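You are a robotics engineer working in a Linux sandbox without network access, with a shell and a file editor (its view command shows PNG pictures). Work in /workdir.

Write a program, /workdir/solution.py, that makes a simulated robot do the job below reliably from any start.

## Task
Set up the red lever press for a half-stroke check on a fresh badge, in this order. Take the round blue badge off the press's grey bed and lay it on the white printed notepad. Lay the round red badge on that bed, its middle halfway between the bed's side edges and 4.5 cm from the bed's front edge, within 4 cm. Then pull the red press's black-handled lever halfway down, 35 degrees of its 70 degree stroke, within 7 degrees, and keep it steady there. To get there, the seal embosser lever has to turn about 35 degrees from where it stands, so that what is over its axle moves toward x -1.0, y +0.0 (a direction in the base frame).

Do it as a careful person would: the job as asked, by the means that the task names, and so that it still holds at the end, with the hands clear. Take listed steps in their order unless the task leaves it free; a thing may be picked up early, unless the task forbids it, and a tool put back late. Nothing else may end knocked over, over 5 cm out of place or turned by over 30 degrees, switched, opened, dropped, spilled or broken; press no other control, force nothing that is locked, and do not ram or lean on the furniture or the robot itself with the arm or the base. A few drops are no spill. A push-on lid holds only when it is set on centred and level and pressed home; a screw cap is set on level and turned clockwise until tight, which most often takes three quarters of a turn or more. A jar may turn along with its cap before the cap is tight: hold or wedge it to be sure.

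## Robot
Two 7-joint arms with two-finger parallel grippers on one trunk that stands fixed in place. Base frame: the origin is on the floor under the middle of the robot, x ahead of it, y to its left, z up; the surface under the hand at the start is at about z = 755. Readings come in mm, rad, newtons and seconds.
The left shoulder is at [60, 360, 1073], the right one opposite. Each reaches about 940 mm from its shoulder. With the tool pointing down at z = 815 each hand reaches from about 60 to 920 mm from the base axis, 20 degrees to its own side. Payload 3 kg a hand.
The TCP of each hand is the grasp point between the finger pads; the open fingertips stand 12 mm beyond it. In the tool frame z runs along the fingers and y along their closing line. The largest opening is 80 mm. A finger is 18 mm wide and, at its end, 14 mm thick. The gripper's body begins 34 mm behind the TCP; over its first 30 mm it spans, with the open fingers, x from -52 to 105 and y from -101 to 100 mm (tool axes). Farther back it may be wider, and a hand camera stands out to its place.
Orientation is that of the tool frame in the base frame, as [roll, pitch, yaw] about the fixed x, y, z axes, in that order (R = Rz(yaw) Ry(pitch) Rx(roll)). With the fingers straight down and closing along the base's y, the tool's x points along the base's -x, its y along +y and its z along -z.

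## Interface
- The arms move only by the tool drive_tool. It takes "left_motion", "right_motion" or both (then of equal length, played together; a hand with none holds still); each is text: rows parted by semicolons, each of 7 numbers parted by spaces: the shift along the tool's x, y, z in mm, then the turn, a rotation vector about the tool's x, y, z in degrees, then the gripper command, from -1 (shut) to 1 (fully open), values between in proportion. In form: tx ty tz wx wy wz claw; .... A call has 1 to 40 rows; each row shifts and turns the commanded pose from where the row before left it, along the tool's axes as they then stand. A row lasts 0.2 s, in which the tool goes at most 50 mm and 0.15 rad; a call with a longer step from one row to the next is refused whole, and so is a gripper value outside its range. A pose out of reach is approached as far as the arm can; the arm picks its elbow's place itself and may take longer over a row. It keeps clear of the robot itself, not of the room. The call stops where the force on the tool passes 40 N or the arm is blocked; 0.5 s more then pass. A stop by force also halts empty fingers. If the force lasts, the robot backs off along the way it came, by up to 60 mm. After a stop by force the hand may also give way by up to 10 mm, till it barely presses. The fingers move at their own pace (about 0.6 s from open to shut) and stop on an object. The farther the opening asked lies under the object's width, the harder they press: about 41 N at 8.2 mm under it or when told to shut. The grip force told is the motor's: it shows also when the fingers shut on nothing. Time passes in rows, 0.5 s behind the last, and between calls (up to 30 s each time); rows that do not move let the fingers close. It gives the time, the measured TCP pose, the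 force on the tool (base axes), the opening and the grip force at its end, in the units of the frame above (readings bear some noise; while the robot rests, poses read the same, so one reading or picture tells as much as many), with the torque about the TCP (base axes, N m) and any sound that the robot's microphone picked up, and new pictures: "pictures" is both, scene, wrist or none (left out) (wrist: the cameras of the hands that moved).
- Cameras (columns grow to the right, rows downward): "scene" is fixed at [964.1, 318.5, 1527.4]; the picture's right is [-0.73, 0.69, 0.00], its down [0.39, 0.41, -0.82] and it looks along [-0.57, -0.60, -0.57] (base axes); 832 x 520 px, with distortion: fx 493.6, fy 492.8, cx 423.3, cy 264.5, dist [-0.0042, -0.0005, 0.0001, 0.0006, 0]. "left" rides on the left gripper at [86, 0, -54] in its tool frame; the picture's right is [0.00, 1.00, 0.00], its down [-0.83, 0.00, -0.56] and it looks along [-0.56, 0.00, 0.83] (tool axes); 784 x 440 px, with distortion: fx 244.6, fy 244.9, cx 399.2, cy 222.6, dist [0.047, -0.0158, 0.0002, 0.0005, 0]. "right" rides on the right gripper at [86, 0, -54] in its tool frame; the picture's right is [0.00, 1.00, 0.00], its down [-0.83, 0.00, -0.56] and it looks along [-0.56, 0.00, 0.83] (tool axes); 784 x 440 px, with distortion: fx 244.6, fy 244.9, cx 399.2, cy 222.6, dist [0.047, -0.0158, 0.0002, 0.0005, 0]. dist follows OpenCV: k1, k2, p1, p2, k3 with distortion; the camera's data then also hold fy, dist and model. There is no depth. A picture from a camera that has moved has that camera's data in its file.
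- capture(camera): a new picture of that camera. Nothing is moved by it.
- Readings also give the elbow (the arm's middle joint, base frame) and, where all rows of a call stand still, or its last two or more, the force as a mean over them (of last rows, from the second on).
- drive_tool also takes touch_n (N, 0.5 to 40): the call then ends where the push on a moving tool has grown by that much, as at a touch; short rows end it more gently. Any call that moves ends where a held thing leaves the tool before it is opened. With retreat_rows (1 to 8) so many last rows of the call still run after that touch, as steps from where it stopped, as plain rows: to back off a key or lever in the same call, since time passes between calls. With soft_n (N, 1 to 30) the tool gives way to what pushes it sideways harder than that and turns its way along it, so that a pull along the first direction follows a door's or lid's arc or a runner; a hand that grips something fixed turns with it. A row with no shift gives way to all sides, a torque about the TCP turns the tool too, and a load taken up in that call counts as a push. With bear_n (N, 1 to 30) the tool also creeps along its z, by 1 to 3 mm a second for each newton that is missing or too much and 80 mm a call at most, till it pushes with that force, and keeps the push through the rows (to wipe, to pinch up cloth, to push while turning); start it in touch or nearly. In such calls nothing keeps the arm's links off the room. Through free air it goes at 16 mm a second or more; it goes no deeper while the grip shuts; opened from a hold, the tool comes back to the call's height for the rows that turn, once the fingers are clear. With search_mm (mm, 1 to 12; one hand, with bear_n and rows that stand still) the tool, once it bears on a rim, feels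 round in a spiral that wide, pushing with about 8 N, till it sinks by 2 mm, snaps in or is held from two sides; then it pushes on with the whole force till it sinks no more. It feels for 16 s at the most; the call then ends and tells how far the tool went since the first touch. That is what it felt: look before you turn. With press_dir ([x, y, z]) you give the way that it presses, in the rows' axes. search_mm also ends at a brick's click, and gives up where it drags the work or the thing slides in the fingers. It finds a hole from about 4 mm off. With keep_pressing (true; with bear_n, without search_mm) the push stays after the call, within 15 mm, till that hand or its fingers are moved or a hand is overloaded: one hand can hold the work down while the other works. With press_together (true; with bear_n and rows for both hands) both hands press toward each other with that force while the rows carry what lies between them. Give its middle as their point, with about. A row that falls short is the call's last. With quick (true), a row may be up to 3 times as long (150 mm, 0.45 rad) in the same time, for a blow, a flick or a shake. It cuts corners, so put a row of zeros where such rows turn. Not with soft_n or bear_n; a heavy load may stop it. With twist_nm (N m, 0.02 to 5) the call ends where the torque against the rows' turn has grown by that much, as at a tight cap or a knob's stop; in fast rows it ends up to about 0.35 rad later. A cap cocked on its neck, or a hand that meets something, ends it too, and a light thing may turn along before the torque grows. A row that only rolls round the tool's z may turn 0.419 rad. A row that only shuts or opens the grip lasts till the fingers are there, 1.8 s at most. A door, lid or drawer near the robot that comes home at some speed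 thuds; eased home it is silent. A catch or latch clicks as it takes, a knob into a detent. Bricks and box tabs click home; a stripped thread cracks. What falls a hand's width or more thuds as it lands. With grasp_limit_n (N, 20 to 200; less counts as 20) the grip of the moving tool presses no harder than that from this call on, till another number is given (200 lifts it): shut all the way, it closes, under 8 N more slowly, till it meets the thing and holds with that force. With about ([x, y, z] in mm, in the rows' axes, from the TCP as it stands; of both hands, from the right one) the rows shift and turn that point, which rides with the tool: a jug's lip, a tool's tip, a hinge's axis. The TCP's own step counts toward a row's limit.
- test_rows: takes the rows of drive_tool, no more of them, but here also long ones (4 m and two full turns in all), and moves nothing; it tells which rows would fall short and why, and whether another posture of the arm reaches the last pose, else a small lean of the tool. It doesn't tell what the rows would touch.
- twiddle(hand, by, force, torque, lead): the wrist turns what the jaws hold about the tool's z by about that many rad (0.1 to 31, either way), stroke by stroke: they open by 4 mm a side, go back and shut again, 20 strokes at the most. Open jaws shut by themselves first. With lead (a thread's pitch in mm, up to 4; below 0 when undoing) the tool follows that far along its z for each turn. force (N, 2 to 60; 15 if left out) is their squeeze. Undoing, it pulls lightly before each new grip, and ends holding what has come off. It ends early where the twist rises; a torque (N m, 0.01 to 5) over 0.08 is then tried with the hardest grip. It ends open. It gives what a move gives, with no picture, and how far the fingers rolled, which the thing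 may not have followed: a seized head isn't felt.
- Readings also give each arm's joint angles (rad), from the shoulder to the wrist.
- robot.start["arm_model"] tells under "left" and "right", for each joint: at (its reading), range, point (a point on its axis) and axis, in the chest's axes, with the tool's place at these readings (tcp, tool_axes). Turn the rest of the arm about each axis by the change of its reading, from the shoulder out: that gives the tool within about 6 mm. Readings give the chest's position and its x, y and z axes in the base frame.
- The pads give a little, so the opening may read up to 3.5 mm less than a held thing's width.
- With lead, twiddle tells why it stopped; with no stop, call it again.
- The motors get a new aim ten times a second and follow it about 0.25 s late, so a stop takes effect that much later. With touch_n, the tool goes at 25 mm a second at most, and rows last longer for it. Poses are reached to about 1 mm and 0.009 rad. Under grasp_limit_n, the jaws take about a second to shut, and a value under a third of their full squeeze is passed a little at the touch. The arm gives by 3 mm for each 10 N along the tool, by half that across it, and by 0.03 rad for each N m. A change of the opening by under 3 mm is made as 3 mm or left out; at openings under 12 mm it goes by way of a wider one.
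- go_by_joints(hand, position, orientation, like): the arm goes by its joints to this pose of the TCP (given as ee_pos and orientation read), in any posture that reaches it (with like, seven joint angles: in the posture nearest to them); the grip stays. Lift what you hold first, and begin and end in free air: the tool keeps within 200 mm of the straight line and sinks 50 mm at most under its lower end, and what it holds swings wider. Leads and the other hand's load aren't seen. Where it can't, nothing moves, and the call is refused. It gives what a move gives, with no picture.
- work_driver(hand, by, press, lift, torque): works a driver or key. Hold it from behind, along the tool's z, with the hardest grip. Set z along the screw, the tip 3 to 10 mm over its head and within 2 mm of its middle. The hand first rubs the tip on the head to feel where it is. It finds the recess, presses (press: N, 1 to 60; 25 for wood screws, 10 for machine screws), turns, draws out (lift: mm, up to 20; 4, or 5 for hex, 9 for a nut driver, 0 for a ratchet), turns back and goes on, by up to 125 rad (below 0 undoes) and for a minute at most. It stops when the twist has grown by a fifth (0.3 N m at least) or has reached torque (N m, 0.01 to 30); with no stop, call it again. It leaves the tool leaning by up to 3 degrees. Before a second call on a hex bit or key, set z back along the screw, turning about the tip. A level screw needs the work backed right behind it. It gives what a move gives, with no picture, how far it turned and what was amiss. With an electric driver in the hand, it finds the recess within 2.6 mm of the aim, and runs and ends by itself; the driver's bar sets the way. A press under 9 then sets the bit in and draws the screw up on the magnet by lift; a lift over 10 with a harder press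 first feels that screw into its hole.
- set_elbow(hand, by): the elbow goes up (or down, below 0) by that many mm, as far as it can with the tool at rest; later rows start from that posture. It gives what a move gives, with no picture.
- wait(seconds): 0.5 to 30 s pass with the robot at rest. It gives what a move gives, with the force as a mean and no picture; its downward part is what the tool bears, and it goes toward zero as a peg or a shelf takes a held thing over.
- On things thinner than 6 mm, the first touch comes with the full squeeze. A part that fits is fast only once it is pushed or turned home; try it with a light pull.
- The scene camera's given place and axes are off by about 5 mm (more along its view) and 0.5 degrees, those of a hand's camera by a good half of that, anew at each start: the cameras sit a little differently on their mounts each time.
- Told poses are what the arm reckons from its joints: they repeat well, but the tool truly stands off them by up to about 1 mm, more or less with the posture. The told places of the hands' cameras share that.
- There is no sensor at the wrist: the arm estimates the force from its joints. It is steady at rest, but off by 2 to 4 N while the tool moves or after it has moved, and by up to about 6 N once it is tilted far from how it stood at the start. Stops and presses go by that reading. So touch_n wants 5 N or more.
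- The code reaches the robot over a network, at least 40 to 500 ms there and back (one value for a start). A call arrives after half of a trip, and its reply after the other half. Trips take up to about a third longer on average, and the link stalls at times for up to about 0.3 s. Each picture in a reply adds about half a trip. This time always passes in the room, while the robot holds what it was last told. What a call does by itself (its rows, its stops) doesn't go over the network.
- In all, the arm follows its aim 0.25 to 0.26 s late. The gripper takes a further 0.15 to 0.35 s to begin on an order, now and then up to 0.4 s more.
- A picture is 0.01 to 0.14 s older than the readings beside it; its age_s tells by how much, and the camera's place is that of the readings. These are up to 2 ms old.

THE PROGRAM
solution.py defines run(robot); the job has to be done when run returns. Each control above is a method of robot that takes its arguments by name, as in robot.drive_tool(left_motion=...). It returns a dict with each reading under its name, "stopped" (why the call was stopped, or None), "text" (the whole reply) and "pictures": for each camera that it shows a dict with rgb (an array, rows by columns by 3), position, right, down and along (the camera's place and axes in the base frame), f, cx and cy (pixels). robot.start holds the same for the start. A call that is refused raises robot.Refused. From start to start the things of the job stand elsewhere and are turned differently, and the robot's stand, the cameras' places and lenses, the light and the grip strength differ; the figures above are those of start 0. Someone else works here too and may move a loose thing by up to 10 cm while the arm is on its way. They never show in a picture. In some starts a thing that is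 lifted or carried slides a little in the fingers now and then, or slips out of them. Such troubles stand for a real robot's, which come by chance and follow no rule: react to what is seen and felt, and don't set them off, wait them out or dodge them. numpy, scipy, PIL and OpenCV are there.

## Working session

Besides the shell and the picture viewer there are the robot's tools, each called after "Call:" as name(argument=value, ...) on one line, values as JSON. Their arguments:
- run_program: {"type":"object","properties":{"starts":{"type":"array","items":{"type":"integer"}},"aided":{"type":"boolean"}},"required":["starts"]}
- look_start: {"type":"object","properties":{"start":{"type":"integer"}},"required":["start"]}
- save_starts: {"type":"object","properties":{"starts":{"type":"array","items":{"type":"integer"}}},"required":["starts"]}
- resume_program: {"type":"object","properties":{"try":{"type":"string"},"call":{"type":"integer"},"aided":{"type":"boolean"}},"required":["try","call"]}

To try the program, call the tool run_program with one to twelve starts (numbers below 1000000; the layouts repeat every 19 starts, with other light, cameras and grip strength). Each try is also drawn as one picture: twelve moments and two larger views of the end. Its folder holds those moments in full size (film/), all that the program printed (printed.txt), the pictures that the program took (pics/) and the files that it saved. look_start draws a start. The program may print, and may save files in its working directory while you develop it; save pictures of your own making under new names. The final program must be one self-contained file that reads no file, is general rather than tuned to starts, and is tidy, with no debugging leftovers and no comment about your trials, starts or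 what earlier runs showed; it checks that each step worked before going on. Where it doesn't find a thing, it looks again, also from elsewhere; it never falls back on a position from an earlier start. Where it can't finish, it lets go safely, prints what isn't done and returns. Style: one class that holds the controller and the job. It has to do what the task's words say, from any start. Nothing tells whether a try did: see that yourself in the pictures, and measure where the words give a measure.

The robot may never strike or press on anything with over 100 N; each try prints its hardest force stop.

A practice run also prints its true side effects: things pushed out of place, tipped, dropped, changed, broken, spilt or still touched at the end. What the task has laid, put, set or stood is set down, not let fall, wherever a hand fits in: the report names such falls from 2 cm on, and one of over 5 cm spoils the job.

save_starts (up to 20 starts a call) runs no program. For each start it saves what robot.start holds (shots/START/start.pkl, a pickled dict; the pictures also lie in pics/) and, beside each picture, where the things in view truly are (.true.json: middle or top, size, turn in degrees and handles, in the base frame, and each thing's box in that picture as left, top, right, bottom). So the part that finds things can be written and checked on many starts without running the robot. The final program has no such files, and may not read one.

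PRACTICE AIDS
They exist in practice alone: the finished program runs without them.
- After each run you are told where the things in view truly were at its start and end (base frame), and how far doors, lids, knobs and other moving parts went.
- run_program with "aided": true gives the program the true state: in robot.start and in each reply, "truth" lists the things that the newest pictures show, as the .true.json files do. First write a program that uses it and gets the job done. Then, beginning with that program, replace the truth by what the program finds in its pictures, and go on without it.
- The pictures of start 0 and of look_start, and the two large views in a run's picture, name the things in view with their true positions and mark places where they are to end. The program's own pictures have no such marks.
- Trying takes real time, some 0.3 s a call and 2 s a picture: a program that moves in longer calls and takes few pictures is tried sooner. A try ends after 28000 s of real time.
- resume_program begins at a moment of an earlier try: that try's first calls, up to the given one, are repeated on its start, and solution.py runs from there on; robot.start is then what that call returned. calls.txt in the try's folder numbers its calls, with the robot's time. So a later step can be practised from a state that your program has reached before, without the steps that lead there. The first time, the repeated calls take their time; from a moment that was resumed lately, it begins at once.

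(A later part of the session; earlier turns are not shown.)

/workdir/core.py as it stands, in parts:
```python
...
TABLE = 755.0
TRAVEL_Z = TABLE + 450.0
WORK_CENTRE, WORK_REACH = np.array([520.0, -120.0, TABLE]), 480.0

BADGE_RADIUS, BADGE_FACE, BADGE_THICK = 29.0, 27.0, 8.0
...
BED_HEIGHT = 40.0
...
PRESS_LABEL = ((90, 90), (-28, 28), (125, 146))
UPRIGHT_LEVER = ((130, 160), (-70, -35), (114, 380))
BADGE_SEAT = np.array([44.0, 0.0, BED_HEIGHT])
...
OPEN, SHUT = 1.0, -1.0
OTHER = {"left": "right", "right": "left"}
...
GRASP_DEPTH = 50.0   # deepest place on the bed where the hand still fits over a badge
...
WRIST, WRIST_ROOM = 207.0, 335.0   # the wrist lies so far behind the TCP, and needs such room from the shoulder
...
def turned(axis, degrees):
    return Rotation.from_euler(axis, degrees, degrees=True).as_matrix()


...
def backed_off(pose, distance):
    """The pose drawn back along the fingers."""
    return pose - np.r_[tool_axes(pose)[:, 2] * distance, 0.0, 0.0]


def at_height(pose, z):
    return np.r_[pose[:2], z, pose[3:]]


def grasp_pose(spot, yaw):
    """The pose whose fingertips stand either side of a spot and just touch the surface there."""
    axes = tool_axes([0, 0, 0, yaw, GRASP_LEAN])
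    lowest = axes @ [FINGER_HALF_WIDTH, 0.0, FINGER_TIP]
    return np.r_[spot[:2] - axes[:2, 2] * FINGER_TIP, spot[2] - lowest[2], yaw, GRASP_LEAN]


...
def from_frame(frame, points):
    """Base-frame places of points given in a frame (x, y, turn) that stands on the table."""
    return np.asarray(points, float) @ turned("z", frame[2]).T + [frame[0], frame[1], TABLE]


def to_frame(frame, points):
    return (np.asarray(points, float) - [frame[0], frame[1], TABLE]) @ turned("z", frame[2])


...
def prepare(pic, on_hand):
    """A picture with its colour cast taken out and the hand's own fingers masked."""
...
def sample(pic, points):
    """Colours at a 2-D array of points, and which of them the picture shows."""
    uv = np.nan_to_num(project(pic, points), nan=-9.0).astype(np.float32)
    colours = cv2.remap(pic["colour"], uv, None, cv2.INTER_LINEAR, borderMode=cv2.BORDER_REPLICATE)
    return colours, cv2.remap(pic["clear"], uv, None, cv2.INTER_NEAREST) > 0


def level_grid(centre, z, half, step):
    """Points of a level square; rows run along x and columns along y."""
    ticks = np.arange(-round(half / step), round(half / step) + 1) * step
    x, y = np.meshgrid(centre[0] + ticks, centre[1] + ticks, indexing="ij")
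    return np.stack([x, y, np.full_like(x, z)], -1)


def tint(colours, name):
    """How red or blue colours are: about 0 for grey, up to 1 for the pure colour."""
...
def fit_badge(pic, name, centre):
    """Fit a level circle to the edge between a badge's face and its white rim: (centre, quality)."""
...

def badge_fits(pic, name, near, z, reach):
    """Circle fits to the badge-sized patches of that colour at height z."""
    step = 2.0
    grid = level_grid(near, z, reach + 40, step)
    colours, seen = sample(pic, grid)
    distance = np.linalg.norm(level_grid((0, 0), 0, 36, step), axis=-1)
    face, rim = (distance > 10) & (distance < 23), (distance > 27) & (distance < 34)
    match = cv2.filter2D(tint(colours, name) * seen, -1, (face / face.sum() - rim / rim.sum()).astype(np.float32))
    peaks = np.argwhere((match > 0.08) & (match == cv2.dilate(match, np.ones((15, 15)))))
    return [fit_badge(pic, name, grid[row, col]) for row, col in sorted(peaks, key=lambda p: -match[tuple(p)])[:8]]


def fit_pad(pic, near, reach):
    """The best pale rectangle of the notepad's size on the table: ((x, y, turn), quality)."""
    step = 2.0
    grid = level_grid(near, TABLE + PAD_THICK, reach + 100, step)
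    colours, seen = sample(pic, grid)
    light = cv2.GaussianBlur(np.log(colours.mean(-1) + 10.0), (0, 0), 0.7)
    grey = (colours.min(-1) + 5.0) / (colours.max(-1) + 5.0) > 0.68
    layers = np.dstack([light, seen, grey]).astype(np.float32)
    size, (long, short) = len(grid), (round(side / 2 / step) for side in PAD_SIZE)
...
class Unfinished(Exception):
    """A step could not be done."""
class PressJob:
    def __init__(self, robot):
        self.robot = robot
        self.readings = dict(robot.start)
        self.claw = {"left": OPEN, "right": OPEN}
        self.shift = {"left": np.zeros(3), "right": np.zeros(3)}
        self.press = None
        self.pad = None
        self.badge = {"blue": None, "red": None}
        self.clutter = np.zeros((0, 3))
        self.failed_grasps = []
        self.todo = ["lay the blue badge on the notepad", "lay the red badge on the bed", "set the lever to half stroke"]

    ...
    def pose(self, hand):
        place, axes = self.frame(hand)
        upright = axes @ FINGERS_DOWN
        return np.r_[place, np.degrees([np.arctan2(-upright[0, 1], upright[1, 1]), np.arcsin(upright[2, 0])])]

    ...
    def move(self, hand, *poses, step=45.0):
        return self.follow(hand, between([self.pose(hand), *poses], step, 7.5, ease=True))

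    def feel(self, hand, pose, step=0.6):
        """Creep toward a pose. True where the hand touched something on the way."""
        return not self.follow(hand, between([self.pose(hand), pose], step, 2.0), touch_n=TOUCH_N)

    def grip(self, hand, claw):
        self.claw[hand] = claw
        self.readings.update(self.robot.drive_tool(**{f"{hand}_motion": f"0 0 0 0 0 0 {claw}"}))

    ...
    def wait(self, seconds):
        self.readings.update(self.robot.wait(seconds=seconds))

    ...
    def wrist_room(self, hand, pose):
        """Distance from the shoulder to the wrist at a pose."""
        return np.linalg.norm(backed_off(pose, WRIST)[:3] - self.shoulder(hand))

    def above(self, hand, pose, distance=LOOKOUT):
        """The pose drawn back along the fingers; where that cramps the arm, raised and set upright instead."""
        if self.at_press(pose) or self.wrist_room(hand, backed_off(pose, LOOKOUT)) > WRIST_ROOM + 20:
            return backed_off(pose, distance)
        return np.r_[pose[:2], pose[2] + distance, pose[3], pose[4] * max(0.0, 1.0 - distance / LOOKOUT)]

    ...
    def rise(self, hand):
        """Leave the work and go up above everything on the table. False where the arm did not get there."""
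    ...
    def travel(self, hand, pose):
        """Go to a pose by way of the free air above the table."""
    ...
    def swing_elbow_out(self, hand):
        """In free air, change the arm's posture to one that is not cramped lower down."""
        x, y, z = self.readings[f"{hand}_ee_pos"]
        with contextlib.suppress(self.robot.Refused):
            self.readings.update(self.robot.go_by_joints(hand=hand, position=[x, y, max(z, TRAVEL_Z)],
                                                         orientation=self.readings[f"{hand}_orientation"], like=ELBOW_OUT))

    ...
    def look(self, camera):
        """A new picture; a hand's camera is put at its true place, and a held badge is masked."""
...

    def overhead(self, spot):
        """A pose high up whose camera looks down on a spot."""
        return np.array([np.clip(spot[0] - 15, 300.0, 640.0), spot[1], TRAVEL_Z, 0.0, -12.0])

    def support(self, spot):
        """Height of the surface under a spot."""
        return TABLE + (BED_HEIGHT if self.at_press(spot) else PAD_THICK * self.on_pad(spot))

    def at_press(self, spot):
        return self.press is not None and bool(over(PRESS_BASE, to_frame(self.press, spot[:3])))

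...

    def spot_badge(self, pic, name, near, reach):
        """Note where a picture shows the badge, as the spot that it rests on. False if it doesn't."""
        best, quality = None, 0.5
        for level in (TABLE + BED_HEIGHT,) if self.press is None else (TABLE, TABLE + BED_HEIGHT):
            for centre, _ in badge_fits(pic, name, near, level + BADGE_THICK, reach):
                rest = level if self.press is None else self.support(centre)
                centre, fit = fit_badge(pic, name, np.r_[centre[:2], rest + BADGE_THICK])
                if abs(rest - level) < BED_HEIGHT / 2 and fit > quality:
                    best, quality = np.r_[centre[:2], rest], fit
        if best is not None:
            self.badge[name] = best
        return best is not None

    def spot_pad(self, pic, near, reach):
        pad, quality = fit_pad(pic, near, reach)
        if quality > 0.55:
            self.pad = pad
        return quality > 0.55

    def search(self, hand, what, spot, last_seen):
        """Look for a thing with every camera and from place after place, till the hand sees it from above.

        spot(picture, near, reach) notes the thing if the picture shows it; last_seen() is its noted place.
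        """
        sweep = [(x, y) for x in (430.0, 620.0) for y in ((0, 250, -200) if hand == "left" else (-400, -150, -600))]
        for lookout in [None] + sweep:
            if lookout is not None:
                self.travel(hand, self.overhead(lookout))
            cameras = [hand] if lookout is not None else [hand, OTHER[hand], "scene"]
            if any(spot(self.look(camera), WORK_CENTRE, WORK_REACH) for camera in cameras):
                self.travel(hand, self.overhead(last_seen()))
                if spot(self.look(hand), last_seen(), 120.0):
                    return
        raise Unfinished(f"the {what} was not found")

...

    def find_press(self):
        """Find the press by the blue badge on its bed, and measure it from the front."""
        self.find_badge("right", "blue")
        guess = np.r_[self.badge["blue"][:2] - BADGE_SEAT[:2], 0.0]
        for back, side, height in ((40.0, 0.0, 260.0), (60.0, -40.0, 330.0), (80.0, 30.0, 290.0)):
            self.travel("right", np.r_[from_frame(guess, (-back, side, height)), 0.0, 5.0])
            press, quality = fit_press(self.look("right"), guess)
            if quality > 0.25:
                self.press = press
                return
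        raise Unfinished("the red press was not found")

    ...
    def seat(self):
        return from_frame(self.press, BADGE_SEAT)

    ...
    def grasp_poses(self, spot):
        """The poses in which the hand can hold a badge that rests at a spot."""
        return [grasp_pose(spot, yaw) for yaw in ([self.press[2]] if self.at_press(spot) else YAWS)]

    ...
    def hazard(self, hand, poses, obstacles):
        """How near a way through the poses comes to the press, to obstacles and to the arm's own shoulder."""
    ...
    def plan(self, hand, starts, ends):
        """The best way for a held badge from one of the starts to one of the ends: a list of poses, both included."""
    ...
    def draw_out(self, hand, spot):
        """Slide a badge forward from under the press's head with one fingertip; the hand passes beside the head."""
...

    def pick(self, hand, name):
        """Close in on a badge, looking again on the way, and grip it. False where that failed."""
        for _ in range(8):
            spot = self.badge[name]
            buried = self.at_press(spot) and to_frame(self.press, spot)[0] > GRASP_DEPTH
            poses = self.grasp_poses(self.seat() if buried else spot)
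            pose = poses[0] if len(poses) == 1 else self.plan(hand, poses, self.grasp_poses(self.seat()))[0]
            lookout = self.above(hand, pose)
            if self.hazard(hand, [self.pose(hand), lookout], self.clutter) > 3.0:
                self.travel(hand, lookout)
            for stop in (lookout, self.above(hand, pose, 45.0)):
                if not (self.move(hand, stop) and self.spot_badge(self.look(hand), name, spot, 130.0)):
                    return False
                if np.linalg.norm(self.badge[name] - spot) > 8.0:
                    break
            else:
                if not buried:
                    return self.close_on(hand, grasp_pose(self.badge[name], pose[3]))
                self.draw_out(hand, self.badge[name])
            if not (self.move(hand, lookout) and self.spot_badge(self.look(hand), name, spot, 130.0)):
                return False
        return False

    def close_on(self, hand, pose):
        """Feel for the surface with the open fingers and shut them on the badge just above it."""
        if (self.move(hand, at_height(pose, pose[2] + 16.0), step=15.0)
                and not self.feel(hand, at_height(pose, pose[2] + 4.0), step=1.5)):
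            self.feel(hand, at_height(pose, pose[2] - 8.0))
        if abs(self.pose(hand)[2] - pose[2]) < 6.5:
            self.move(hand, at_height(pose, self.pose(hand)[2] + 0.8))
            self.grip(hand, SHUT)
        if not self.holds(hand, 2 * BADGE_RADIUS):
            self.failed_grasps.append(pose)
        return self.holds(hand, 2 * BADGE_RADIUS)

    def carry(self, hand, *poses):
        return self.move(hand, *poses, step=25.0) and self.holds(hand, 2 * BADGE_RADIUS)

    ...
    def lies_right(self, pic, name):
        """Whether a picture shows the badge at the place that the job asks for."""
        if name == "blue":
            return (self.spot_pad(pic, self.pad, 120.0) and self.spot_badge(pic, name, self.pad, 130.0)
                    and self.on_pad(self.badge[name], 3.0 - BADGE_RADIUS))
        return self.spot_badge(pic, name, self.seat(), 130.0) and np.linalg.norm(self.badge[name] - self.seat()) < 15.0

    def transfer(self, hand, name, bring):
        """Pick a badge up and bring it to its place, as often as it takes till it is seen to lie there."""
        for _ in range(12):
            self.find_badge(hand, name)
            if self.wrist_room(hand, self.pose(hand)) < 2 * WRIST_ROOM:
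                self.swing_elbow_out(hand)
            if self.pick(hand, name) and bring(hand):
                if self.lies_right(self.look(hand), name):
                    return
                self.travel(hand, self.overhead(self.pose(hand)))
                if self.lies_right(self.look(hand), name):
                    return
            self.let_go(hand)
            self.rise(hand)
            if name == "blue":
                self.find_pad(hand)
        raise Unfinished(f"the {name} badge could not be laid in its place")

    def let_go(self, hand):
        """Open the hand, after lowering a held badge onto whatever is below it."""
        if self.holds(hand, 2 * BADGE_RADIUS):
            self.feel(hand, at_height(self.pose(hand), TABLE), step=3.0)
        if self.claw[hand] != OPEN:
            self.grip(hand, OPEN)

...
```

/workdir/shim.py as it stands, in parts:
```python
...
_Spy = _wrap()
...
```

View /workdir/runs/017_start39/pics/086_left.png

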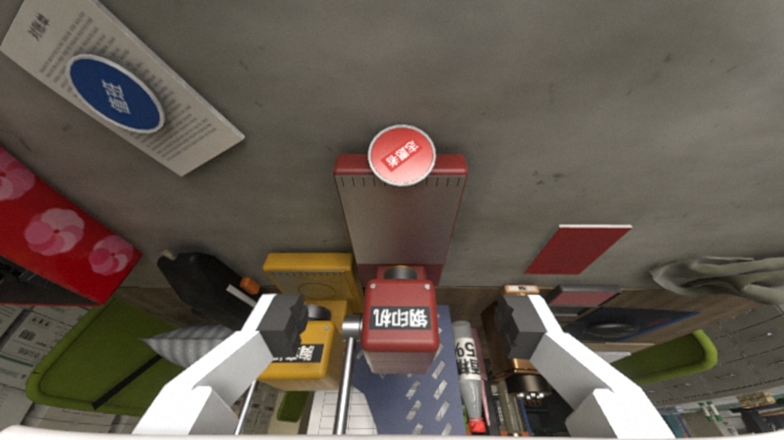

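View /workdir/runs/017_start39/pics/097_left.png

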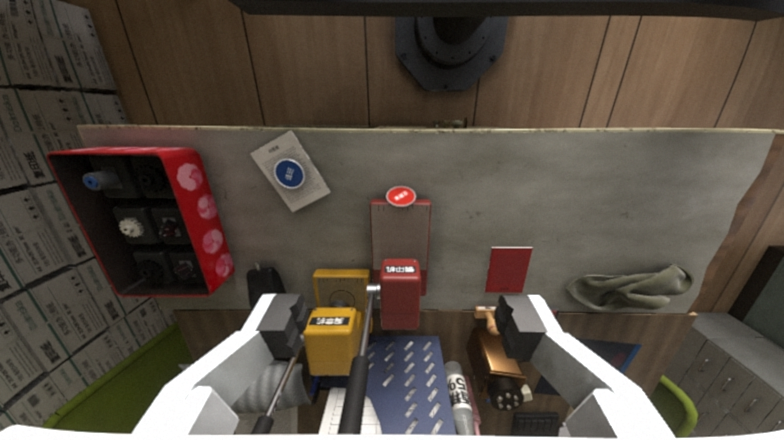

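```bash
cd /workdir && python3 - <<'EOF'
s = open('core.py').read()

s = s.replace('''UPRIGHT_LEVER =''', '''PRESS_WALLS = (((-4, 0, 0), 0.0), ((60, 63, 0), -90.0), ((60, -63, 0), 90.0))   # a point at the foot, the yaw that faces it
UPRIGHT_LEVER =''', 1)

s = s.replace('''def fit_pad(pic, near, reach):''', '''def fit_leaning_badge(pic, name, press):
    """The best fit of a badge that leans against the press's base: (pose that grips it across its middle, quality)."""
    best = None, 0.0
    for (foot, facing), tilt in itertools.product(PRESS_WALLS, np.arange(25.0, 81.0, 5.0)):
        yaw, foot = press[2] + facing, from_frame(press, foot)
        inward, axes = turned("z", yaw)[:, 0], turned("z", yaw) @ turned("y", -tilt)
        standoff = axes[0:2, 0] @ inward[:2] * min(2 * BADGE_RADIUS, BED_HEIGHT / axes[2, 0])
        face = foot - inward * standoff + axes @ [BADGE_RADIUS, 0.0, BADGE_THICK]
        view = dict(pic, position=(pic["position"] - face) @ axes, **{key: pic[key] @ axes for key in ("right", "down", "along")})
        if view["position"][2] < 0.3 * np.linalg.norm(view["position"]):
            continue
        for centre, quality in badge_fits(view, name, (0.0, 0.0), 0.0, 60.0, most=2):
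            quality *= np.exp(-(centre[0] / 8.0) ** 2)
            if quality > best[1]:
                middle = face + axes @ (centre - [0.0, 0.0, BADGE_THICK / 2]) + [0.0, 0.0, 3.0]
                middle -= inward * max(0.0, 16.0 + (middle - foot) @ inward)
                best = np.r_[middle, yaw, min(tilt / 2, 30.0)], quality
    return best


def fit_pad(pic, near, reach):''')

s = s.replace('def badge_fits(pic, name, near, z, reach):', 'def badge_fits(pic, name, near, z, reach, most=8):').replace('-match[tuple(p)])[:8]]', '-match[tuple(p)])[:most]]')
open('core.py', 'w').write(s)
EOF
cat > leantest.py <<'EOF'
import sys, json, glob, time, numpy as np
from PIL import Image
import core
np.set_printoptions(suppress=True, precision=1)
def load(f):
    d = json.load(open(f[:-4] + '.json')); d['rgb'] = np.array(Image.open(f).convert('RGB'))
    return d
run = sys.argv[1]; press = np.array(eval(sys.argv[2])); name = sys.argv[3]
for f in sorted(glob.glob(run + '/pics/*.png')):
    d = load(f)
    if 'position' not in d: print(d.keys()); break
    pic = core.prepare(d, 'scene' not in f)
    t = time.time(); pose, q = core.fit_leaning_badge(pic, name, press)
    print(f[-14:], None if pose is None else np.r_[core.to_frame(press, pose[:3]), pose[3:]], round(q, 2), round(time.time() - t, 2))
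EOF
python3 leantest.py runs/017_start39 "[504.2,-199.4,0.1]" red; cat runs/017_start39/pics/086_left.json | head -c 600
```

```text
s/086_left.png [-20.    1.8  30.5   0.1  30. ] 0.58 0.28
s/087_left.png [-20.    1.9  30.5   0.1  30. ] 0.58 0.28
/088_right.png [-20.   -3.7  30.3   0.1  30. ] 0.95 0.64
/089_scene.png [ 97.6 120.    5.4 -89.9  12.5] 0.0 0.12
s/092_left.png [-20.    2.7  28.    0.1  30. ] 0.82 0.51
s/095_left.png [-20.    3.2  27.4   0.1  30. ] 0.74 0.41
s/097_left.png [-20.    3.2  29.1   0.1  30. ] 0.92 0.5
s/100_left.png [-20.    2.2  27.4   0.1  30. ] 0.77 0.29
s/102_left.png [-20.3   4.7  26.7   0.1  27.5] 0.26 0.29
{"position": [358.4, -199.8, 976.5], "right": [-0.001, 1.0, -0.0], "down": [0.6512, 0.0007, 0.7589], "along": [0.7589, 0.0008, -0.6512], "f": 244.6, "cx": 399.2, "cy": 222.6, "fy": 244.9, "dist": [0.047, -0.0158, 0.0002, 0.0005, 0], "model": "radial", "age_s": 0.026}
```

```bash
cd /workdir && python3 - <<'EOF'
s = open('core.py').read()

s = s.replace("quality *= np.exp(-(centre[0] / 8.0) ** 2)", "quality *= np.exp(-(centre[0] / 12.0) ** 2)")
s = s.replace('''        self.badge = {"blue": None, "red": None}
''', '''        self.badge = {"blue": None, "red": None}
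        self.leaning = None
''')
s = s.replace('''TRAVEL_Z = TABLE + 450.0
''', '''TRAVEL_Z, TRAVEL_REACH = TABLE + 450.0, 630.0
''')

old = s[s.index('    def overhead(self'):s.index('    def support(self')]
new = '''    def overhead(self, hand, spot):
        """A pose high up, within the arm's reach, whose camera looks down on a spot."""
        shoulder = self.shoulder(hand)[:2]
        offset = np.array([max(spot[0] - 15.0, 300.0), spot[1]]) - shoulder
        return np.r_[shoulder + offset * min(1.0, TRAVEL_REACH / np.linalg.norm(offset)), TRAVEL_Z, 0.0, -12.0]

'''
s = s.replace(old, new)

old = s[s.index('    def spot_badge(self'):s.index('    def spot_pad(self')]
new = '''    def spot_badge(self, pic, name, near, reach):
        """Note the spot on which a picture shows the badge to rest, and whether it leans. False if it isn't shown."""
        best, leaning, quality = None, None, 0.5
        for level in (TABLE + BED_HEIGHT,) if self.press is None else (TABLE, TABLE + BED_HEIGHT):
            for centre, _ in badge_fits(pic, name, near, level + BADGE_THICK, reach):
                rest = level if self.press is None else self.support(centre)
                centre, fit = fit_badge(pic, name, np.r_[centre[:2], rest + BADGE_THICK])
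                if abs(rest - level) < BED_HEIGHT / 2 and fit > quality:
                    best, quality = np.r_[centre[:2], rest], fit
        if quality < 0.8 and self.dropped:
            pose, fit = fit_leaning_badge(pic, name, self.press)
            if fit > quality:
                best, leaning = np.r_[pose[:2], TABLE], pose
        if best is not None:
            self.badge[name], self.leaning = best, leaning
        return best is not None

'''
s = s.replace(old, new)
s = s.replace('''        self.leaning = None
        self.clutter''', '''        self.dropped = False
        self.leaning = None
        self.clutter''')

old = s[s.index('    def search(self'):s.index('    def find_press(self')]
new = '''    def search(self, hand, what, spot, close_view):
        """Look for a thing with every camera and from place after place, till the hand sees it from above.

        spot(picture, near, reach) notes the thing if the picture shows it; close_view() gives its noted
        place and the pose from which to make sure of it.
        """
        sweep = [(x, y) for x in (430.0, 620.0) for y in ((0, 250, -200) if hand == "left" else (-400, -150, -600))]
        for lookout in [None] + sweep:
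            if lookout is not None:
                self.travel(hand, self.overhead(hand, lookout))
            cameras = [hand] if lookout is not None else [hand, OTHER[hand], "scene"]
            if any(spot(self.look(camera), WORK_CENTRE, WORK_REACH) for camera in cameras):
                place, pose = close_view()
                self.travel(hand, pose)
                if spot(self.look(hand), place, 120.0):
                    return
        raise Unfinished(f"the {what} was not found")

    def find_badge(self, hand, name):
        def close_view():
            spot = self.badge[name]
            return spot, self.overhead(hand, spot) if self.leaning is None else self.above(hand, self.leaning)

        self.search(hand, f"{name} badge", lambda pic, near, reach: self.spot_badge(pic, name, near, reach), close_view)

    def find_pad(self, hand):
        self.search(hand, "notepad", self.spot_pad, lambda: (self.pad, self.overhead(hand, self.pad)))

'''
s = s.replace(old, new)

old = s[s.index('    def pick(self'):s.index('    def close_on(self')]
new = '''    def lay_flat(self, hand, pose):
        """Take a badge from where it leans against the press, and put it down flat a little way off."""
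        if self.move(hand, backed_off(pose, 25.0), step=15.0):
            self.feel(hand, pose)
            self.grip(hand, SHUT)
            self.carry(hand, np.r_[pose[:3] + turned("z", pose[3]) @ [-60.0, 0.0, 5.0], pose[3], 0.0])
            self.let_go(hand)

    def pick(self, hand, name):
        """Close in on a badge, looking again on the way, and grip it. False where that failed."""
        for _ in range(8):
            spot = self.badge[name]
            buried = self.at_press(spot) and to_frame(self.press, spot)[0] > GRASP_DEPTH
            poses = self.grasp_poses(self.seat() if buried else spot) if self.leaning is None else [self.leaning]
            pose = poses[0] if len(poses) == 1 else self.plan(hand, poses, self.grasp_poses(self.seat()))[0]
            lookout = self.above(hand, pose)
            if self.hazard(hand, [self.pose(hand), lookout], self.clutter) > 3.0:
                self.travel(hand, lookout)
            for stop in (lookout, self.above(hand, pose, 45.0)):
                if not (self.move(hand, stop) and self.spot_badge(self.look(hand), name, spot, 130.0)):
                    return False
                if np.linalg.norm(self.badge[name] - spot) > 8.0:
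                    break
            else:
                if self.leaning is not None:
                    self.lay_flat(hand, self.leaning)
                elif buried:
                    self.draw_out(hand, self.badge[name])
                else:
                    return self.close_on(hand, grasp_pose(self.badge[name], pose[3]))
            if not (self.move(hand, lookout) and self.spot_badge(self.look(hand), name, spot, 130.0)):
                return False
        return False

'''
s = s.replace(old, new)

old = s[s.index('    def transfer(self'):s.index('    def let_go(self')]
new = '''    def transfer(self, hand, name, bring):
        """Pick a badge up and bring it to its place, as often as it takes till it is seen to lie there."""
        for attempt in range(12):
            self.dropped = attempt > 0
            self.find_badge(hand, name)
            if self.wrist_room(hand, self.pose(hand)) < 2 * WRIST_ROOM and self.rise(hand):
                self.swing_elbow_out(hand)
            if self.pick(hand, name) and bring(hand):
                if self.lies_right(self.look(hand), name):
                    break
                self.travel(hand, self.overhead(hand, self.pose(hand)))
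                if self.lies_right(self.look(hand), name):
                    break
            self.let_go(hand)
            self.rise(hand)
            if name == "blue":
                self.find_pad(hand)
        else:
            raise Unfinished(f"the {name} badge could not be laid in its place")
        self.dropped = False

'''
s = s.replace(old, new)
s = s.replace("self.feel(hand, at_height(self.pose(hand), TABLE), step=3.0)", "self.feel(hand, at_height(self.pose(hand), TABLE), step=1.0)")
open('core.py', 'w').write(s)
EOF
cat > droptest.txt <<'EOF'

def run(robot):
    j = PressJob(_Spy(robot))
    j.press = np.array([504.2, -199.4, 0.1]); j.pad = np.array([449.3, -425.6, 27.0]); j.shift['left'] = np.array([0.3, -0.3, -0.6])
    j.claw['left'] = SHUT
    hand = 'left'
    def tr():
        return [(to_frame(j.press, t['centre']).round().tolist(), t['tilt']) for t in j.readings['truth'] if t['name'] == 'red badge blank']
    try:
        for (x, y) in DROPS:
            g = grasp_pose(from_frame(j.press, (x, y, 52.0)), 0.1)
            j.carry(hand, at_height(j.pose(hand), g[2]), g)
            j.grip(hand, OPEN)
            j.rise(hand)
            j.wait(1.0)
            print((x, y), tr())
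            j.dropped = True
            for attempt in range(3):
                j.find_badge(hand, 'red')
                print('   seen', to_frame(j.press, j.badge['red']).round(), j.leaning is not None and j.leaning[3:])
                if j.wrist_room(hand, j.pose(hand)) < 2 * WRIST_ROOM and j.rise(hand): j.swing_elbow_out(hand)
                if j.pick(hand, 'red'):
                    print('   picked', tr()); break
                print('   pick failed', tr()); j.let_go(hand); j.rise(hand)
            else:
                break
    finally:
        open('log.txt', 'w').write('\n'.join(_LOG) + '\n')
EOF
(cat core.py shim.py droptest.txt; echo "DROPS = ((-12, 0), (45, 75), (-22, 0), (45, 85), (-28, 20), (-17, -20), (45, 70), (-8, 10))") > solution.py
```

```text
(no output)
```

Call:
resume_program(try="010_start39", call=64, aided=true)

```text
start 39: the program crashed; ended at 369 s after 156 calls; force stops 0; side effects: none; picture: runs/018_start39/film.png
truly, at the start (base frame, mm): blue badge blank middle [546.0, -200.0, 799.0], turned -90.0 degrees; pad of statements middle [449.0, -428.0, 758.0], turned 117.0 degrees; red badge blank middle [393.0, 44.0, 759.0], turned -126.0 degrees; seal embosser bed top [591.0, -200.0, 795.0], turned -90.0 degrees; seal embosser lever middle [650.0, -254.0, 1010.0], turned to 0.0 degrees (shut 0.0, open 70.0)
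truly, at the end (base frame, mm): blue badge blank middle [447.0, -429.0, 765.0], turned 155.0 degrees; pad of statements middle [449.0, -428.0, 758.0], turned 117.0 degrees; red badge blank middle [491.0, -220.0, 783.0], turned 115.0 degrees; seal embosser bed top [591.0, -200.0, 795.0], turned -90.0 degrees; seal embosser lever middle [650.0, -254.0, 1010.0], turned to 0.0 degrees (shut 0.0, open 70.0); seal embosser ram middle [630.0, -200.0, 837.0], slid to -1.0 (shut -1.0, open 31.0); seal embosser middle [620.0, -200.0, 838.0], turned -90.0 degrees; badge press lever middle [770.0, -404.0, 1013.0], turned to 0.0 degrees (shut 0.0, open 70.0)
truly, parts that move: seal embosser lever turns from 0 (shut) to 70 (open) degrees: 0 at the start, 0 to 0 on the way, 0 at the end; cream cabinet top drawer key turns from 0 (shut) to 90 (open) degrees: -0 at the start, -0 to -0 on the way, -0 at the end; cream cabinet top drawer slides from 0 (shut) to 285 (open) mm: 0 at the start, 0 to 0 on the way, 0 at the end; cream cabinet middle drawer slides from 0 (shut) to 285 (open) mm: 0 at the start, 0 to 0 on the way, 0 at the end; badge press ram slides from -1 (shut) to 31 (open) mm: -1 at the start, -1 to -1 on the way, -1 at the end; badge press lever turns from 0 (shut) to 70 (open) degrees: 0 at the start, 0 to 0 on the way, 0 at the end; seal embosser ram slides from -1 (shut) to 31 (open) mm: -1 at the start, -1 to -1 on the way, -1 at the end
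(-12, 0) [([-14.0, 0.0, 28.0], 63)]
   seen [-20.  -1.   0.] [ 0.1 30. ]
   picked [([-77.0, 2.0, 4.0], 0)]
(45, 75) [([44.0, 79.0, 25.0], 52)]
   seen [45. 80.  0.] [-89.9  25. ]
   picked [([44.0, 140.0, 4.0], 0)]
(-22, 0) [([-13.0, 2.0, 28.0], 66)]
   seen [-20.   2.   0.] [ 0.1 30. ]
   picked [([-71.0, 3.0, 4.0], 0)]
(45, 85) [([45.0, 94.0, 4.0], 0)]
   seen [43. 97.  0.] False
   picked [([45.0, 94.0, 4.0], 0)]
(-28, 20) [([-36.0, 11.0, 4.0], 0)]
   seen [-38.  13.   0.] False
   picked [([-36.0, 11.0, 4.0], 0)]
(-17, -20) [([-13.0, -21.0, 28.0], 65)]
   seen [-20. -21.   0.] [ 0.1 30. ]
   pick failed [([-13.0, -21.0, 28.0], 65)]
Traceback (most recent call last):
  File "solution.py", line 972, in run
    j.find_badge(hand, 'red')
    ~~~~~~~~~~~~^^^^^^^^^^^^^
  File "solution.py", line 578, in find_badge
    self.search(hand, f"{name} badge", lambda pic, near, reach: self.spot_badge(pic, name, near, reach), close_view)
    ~~~~~~~~~~~^^^^^^^^^^^^^^^^^^^^^^^^^^^^^^^^^^^^^^^^^^^^^^^^^^^^^^^^^^^^^^^^^^^^^^^^^^^^^^^^^^^^^^^^^^^^^^^^^^^^^
  File "solution.py", line 922, in w
    t = time.process_time(); r = f(self, *a, **k)
                                 ~^^^^^^^^^^^^^^^
  File "solution.py", line 568, in search
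    self.travel(hand, pose)
    ~~~~~~~~~~~^^^^^^^^^^^^
  File "solution.py", line 485, in travel
    raise Unfinished(f"the {hand} arm was stopped on its way")
<run_path>.Unfinished: the left arm was stopped on its way
```

```bash
cd /workdir && grep -v "look(\|TRUTH" runs/018_start39/log.txt | cut -c1-175 | tail -48; grep -c . runs/018_start39/log.txt; grep "spot_badge" runs/018_start39/log.txt | grep -c False
```

```text
#119 t321.6 l n7 [] p[426.6, -151.4, 1204.7] F[-0.4, 1.1, -0.5] w80.0 q[-1.46, -0.6, 1.94, 1.22, 0.68, 1.83, 0.62] 
#120 capture left
  spot_badge({..},red,[466.3, -185.8, 755.0],120.00) -> True [466.1, -186.1, 755.0] cpu 0.0
  search(left,red badge,fn,fn) -> None  cpu 0.3
  in_reach[545.1, -199.3, 808.9, 0.1, 15.0] -> True  cpu 0.0
  plan(left) -> [463, -186, 0] [463, -186, 0] [459, -199, 0] [545, -199, 0] [545, -199, 0]  cpu 0.2
#122 t324.8 l n11 [] p[428.8, -186.1, 894.1] F[0.2, 1.5, -0.4] w80.0 q[-1.15, -0.94, 2.03, 1.85, 0.83, 0.81, 0.55] 
#123 capture left
  spot_badge({..},red,[466.1, -186.1, 755.0],130.00) -> True [467.5, -187.6, 755.0] cpu 0.1
#124 t326.2 l n3 [] p[452.2, -185.7, 812.1] F[0.9, 1.0, 0.9] w80.0 q[-1.3, -1.07, 2.17, 1.76, 0.94, 0.72, 0.5] 
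#125 capture left
  spot_badge({..},red,[466.1, -186.1, 755.0],130.00) -> True [467.9, -188.0, 755.0] cpu 0.1
#126 t327.8 l n4 [] p[463.6, -188.0, 784.8] F[0.4, 0.9, 0.1] w80.0 q[-1.36, -1.11, 2.23, 1.71, 0.94, 0.68, 0.5] 
#127 t330.0 l n8 ['touch_n'] p[465.4, -188.0, 772.5] F[1.0, 0.2, -0.3] w80.0 q[-1.38, -1.13, 2.25, 1.69, 0.95, 0.67, 0.5] 
#128 t332.6 l n20 ['touch_n'] p[465.4, -188.8, 769.2] F[0.3, 1.5, 0.2] w80.0 q[-1.38, -1.14, 2.25, 1.69, 0.96, 0.67, 0.5] STOP stopped in row 10 (left hand): the force on the 
#129 t333.4 l n1 [] p[465.1, -188.0, 770.2] F[1.6, 0.6, 0.3] w80.0 q[-1.38, -1.14, 2.25, 1.69, 0.95, 0.67, 0.5] 
#130 t335.1 l n1 [] p[464.8, -188.1, 770.4] F[1.9, 1.1, -0.5] w56.4 q[-1.38, -1.14, 2.25, 1.69, 0.95, 0.67, 0.5] 
  close_on(left,[464.8, -188.0, 768.9, 0.0, 15.0]) -> True  cpu 0.0
  pick(left,red) -> True  cpu 0.5
#131 t337.1 l n7 [] p[484.4, -218.6, 820.1] F[0.4, 0.9, -0.6] w56.4 q[-1.41, -1.13, 2.18, 1.57, 0.89, 0.8, 0.56] 
#132 t338.2 l n1 [] p[484.3, -218.6, 820.2] F[0.4, 0.9, -0.6] w79.6 q[-1.41, -1.13, 2.18, 1.57, 0.89, 0.8, 0.56] 
#133 t342.1 l n14 [] p[455.4, -218.6, 1205.2] F[0.4, 0.7, 0.7] w79.6 q[-1.38, -0.62, 2.03, 1.23, 0.38, 1.41, 0.77] 
#135 capture left
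  spot_badge({..},red,[520.0, -120.0, 755.0],480.00) -> True [484.2, -217.3, 755.0] cpu 0.8
#136 t345.7 l n15 [] p[430.8, -218.0, 1205.5] F[2.3, 0.5, -0.7] w79.6 q[-1.1, -0.58, 1.87, 1.47, 0.22, 1.19, 0.86] 
#137 t346.8 l n0 ['joints'] p[431.2, -217.7, 1205.6] F[1.8, 1.8, -0.4] w79.6 q[-1.23, -0.44, 2.1, 1.46, 0.01, 1.18, 0.97] 
#138 t349.8 l n12 [] p[416.5, -218.4, 897.4] F[1.9, 0.0, -0.4] w79.6 q[-1.29, -0.74, 2.31, 1.89, 0.11, 0.5, 1.13] 
#139 capture left
  spot_badge({..},red,[484.2, -217.3, 755.0],120.00) -> True [484.2, -220.6, 755.0] cpu 0.4
  search(left,red badge,fn,fn) -> None  cpu 1.2
#140 t352.7 l n11 [] p[402.9, -219.2, 1171.7] F[1.8, 0.2, -1.4] w79.6 q[-1.22, -0.33, 2.23, 1.63, -0.22, 1.07, 1.15] 
#141 t353.7 l n3 [] p[403.0, -219.1, 1172.7] F[2.1, 1.2, -0.3] w79.6 q[-1.21, -0.32, 2.23, 1.64, -0.22, 1.05, 1.16] 
#142 t356.3 l n10 [] p[419.0, -219.0, 900.5] F[0.9, 1.2, 0.0] w79.6 q[-1.38, -0.69, 2.39, 1.88, -0.06, 0.51, 1.24] 
#143 capture left
  spot_badge({..},red,[484.2, -220.6, 755.0],130.00) -> False [484.2, -220.6, 755.0] cpu 0.4
  pick(left,red) -> False  cpu 0.4
#144 t359.2 l n11 [] p[405.4, -219.4, 1172.2] F[1.4, 1.0, -1.2] w79.6 q[-1.19, -0.34, 2.19, 1.63, -0.2, 1.06, 1.14] 
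#145 t360.1 l n3 [] p[405.6, -219.5, 1172.9] F[1.9, 0.7, -0.9] w79.6 q[-1.18, -0.34, 2.19, 1.64, -0.21, 1.05, 1.15] 
#146 capture left
  spot_badge({..},red,[520.0, -120.0, 755.0],480.00) -> True [484.2, -217.7, 755.0] cpu 0.7
#147 t361.9 l n3 [] p[405.6, -219.6, 1172.8] F[1.9, 0.7, -0.9] w79.6 q[-1.18, -0.34, 2.19, 1.64, -0.21, 1.05, 1.15] 
#148 t362.9 l n3 [] p[405.6, -219.6, 1172.8] F[1.9, 0.7, -0.8] w79.6 q[-1.18, -0.34, 2.19, 1.64, -0.21, 1.05, 1.15] 
#149 t363.9 l n3 [] p[405.6, -219.6, 1172.8] F[1.9, 0.8, -0.9] w79.6 q[-1.18, -0.34, 2.19, 1.64, -0.21, 1.05, 1.15] 
#150 t364.9 l n3 [] p[405.6, -219.6, 1172.8] F[1.9, 0.8, -0.9] w79.6 q[-1.18, -0.34, 2.19, 1.64, -0.21, 1.05, 1.15] 
#152 t365.9 l n3 [] p[405.6, -219.6, 1172.8] F[1.9, 0.8, -0.9] w79.6 q[-1.18, -0.34, 2.19, 1.64, -0.21, 1.05, 1.15] 
#153 t366.9 l n3 [] p[405.6, -219.6, 1172.8] F[1.9, 0.7, -0.9] w79.6 q[-1.18, -0.34, 2.19, 1.64, -0.21, 1.05, 1.15] 
#154 t367.9 l n3 [] p[405.6, -219.6, 1172.8] F[2.0, 0.7, -0.8] w79.6 q[-1.18, -0.34, 2.19, 1.64, -0.21, 1.05, 1.15] 
#155 t368.9 l n3 [] p[405.6, -219.6, 1172.8] F[1.9, 0.7, -0.9] w79.6 q[-1.18, -0.34, 2.19, 1.64, -0.21, 1.05, 1.15] 
264
1
```

```bash
cd /workdir && python3 leantest.py runs/018_start39 "[504.2,-199.4,0.1]" red | awk '$NF>0' | grep -v None | awk '{ if ($(NF-1) > 0.15) print }'; ls runs/018_start39/pics | tail -6
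```

```text
s/088_left.png [-20.    2.4  28.9   0.1  30. ] 0.96 0.44
s/090_left.png [-20.   -0.2  32.8   0.1  30. ] 0.58 0.24
s/095_left.png [-20.   -0.3  32.9   0.1  30. ] 0.58 0.24
s/098_left.png [-20.    0.5  30.9   0.1  30. ] 0.64 0.22
s/109_left.png [-20.  -36.3  32.9   0.1  30. ] 0.16 0.3
s/126_left.png [ 43.5  82.   26.6 -89.9  25. ] 0.71 0.34
s/129_left.png [ 45.4  80.2  28.7 -89.9  25. ] 0.83 0.21
s/133_left.png [ 45.7  80.3  28.6 -89.9  25. ] 0.83 0.18
s/136_left.png [ 45.4  80.3  28.6 -89.9  25. ] 0.99 0.23
s/164_left.png [-20.    4.6  30.2   0.1  30. ] 0.98 0.38
s/166_left.png [-20.    2.3  32.6   0.1  30. ] 0.56 0.25
s/171_left.png [-20.    2.4  32.8   0.1  30. ] 0.51 0.22
s/173_left.png [-20.    2.8  31.5   0.1  30. ] 0.6 0.24
s/200_left.png [ 41.3  96.7  16.2 -89.9  12.5] 0.45 0.54
s/202_left.png [ 41.3  96.8  16.2 -89.9  12.5] 0.47 0.59
s/207_left.png [ 45.3  90.9  22.1 -89.9  20. ] 0.25 0.21
s/219_left.png [-38.5  14.   15.9   0.1  12.5] 0.66 0.49
s/221_left.png [-38.8  14.3  15.7   0.1  12.5] 0.59 0.47
s/224_left.png [-29.6  38.2  24.    0.1  20. ] 0.23 0.43
s/237_left.png [-20.  -17.6  30.    0.1  30. ] 0.99 0.44
s/241_left.png [-20.  -20.9  33.1   0.1  30. ] 0.49 0.25
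s/246_left.png [-20.  -21.9  32.5   0.1  30. ] 0.45 0.28
s/249_left.png [-20.  -18.   30.1   0.1  30. ] 0.8 0.46
241_left.json
241_left.png
246_left.json
246_left.png
249_left.json
249_left.png
```

```bash
cd /workdir && cat > leandbg.py <<'EOF'
import sys, json, numpy as np, cv2
from PIL import Image
import core
from core import *
np.set_printoptions(suppress=True, precision=1)
f='runs/018_start39/pics/246_left.png'
d = json.load(open(f[:-4] + '.json')); d['rgb'] = np.array(Image.open(f).convert('RGB'))
pic = prepare(d, True); press=np.array([504.2,-199.4,0.1]); tiles=[]
for tilt in (55,60,65,70,75):
    yaw, foot = press[2], from_frame(press, (-4,0,0))
    inward, axes = turned("z", yaw)[:, 0], turned("z", yaw) @ turned("y", -tilt)
    standoff = axes[0:2, 0] @ inward[:2] * min(2 * BADGE_RADIUS, BED_HEIGHT / axes[2, 0])
    face = foot - inward * standoff + axes @ [BADGE_RADIUS, 0.0, BADGE_THICK]
    view = dict(pic, position=(pic["position"] - face) @ axes, **{key: pic[key] @ axes for key in ("right", "down", "along")})
    print(tilt, badge_fits(view,'red',(0,0),0,60,most=2))
    c,_=sample(view, level_grid((0,-21),0,45,0.3)); t=tint(c,'red')
    im=c.clip(0,255).astype(np.uint8).copy(); cv2.circle(im,(150,150),90,(0,255,0),1)
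    tiles.append(np.vstack([im,np.dstack([(t*255).astype(np.uint8)]*3)]))
Image.fromarray(np.hstack(tiles)).save('v/m.png')
EOF
python3 leandbg.py
```

```text
55 [(array([14.2, 34.6,  0. ]), np.float64(0.18778471539817176)), (array([94.7, -5.4,  0. ]), np.float64(0.17210026239916526))]
60 [(array([16.2, 35. ,  0. ]), np.float64(0.20600004046603754)), (array([88.6, -5.1,  0. ]), np.float64(0.2207721221762561))]
65 [(array([ 4. , 35.1,  0. ]), np.float64(0.1405892105739348)), (array([  2.4, -22.4,   0. ]), np.float64(0.3712870900854044))]
70 [(array([ 5.3, 35.7,  0. ]), np.float64(0.22198389990994807)), (array([  1.3, -22.2,   0. ]), np.float64(0.3893801352052114))]
75 [(array([ 4.1, 35.9,  0. ]), np.float64(0.19215250932227154)), (array([  0.4, -21.9,   0. ]), np.float64(0.4488402127033531))]
```

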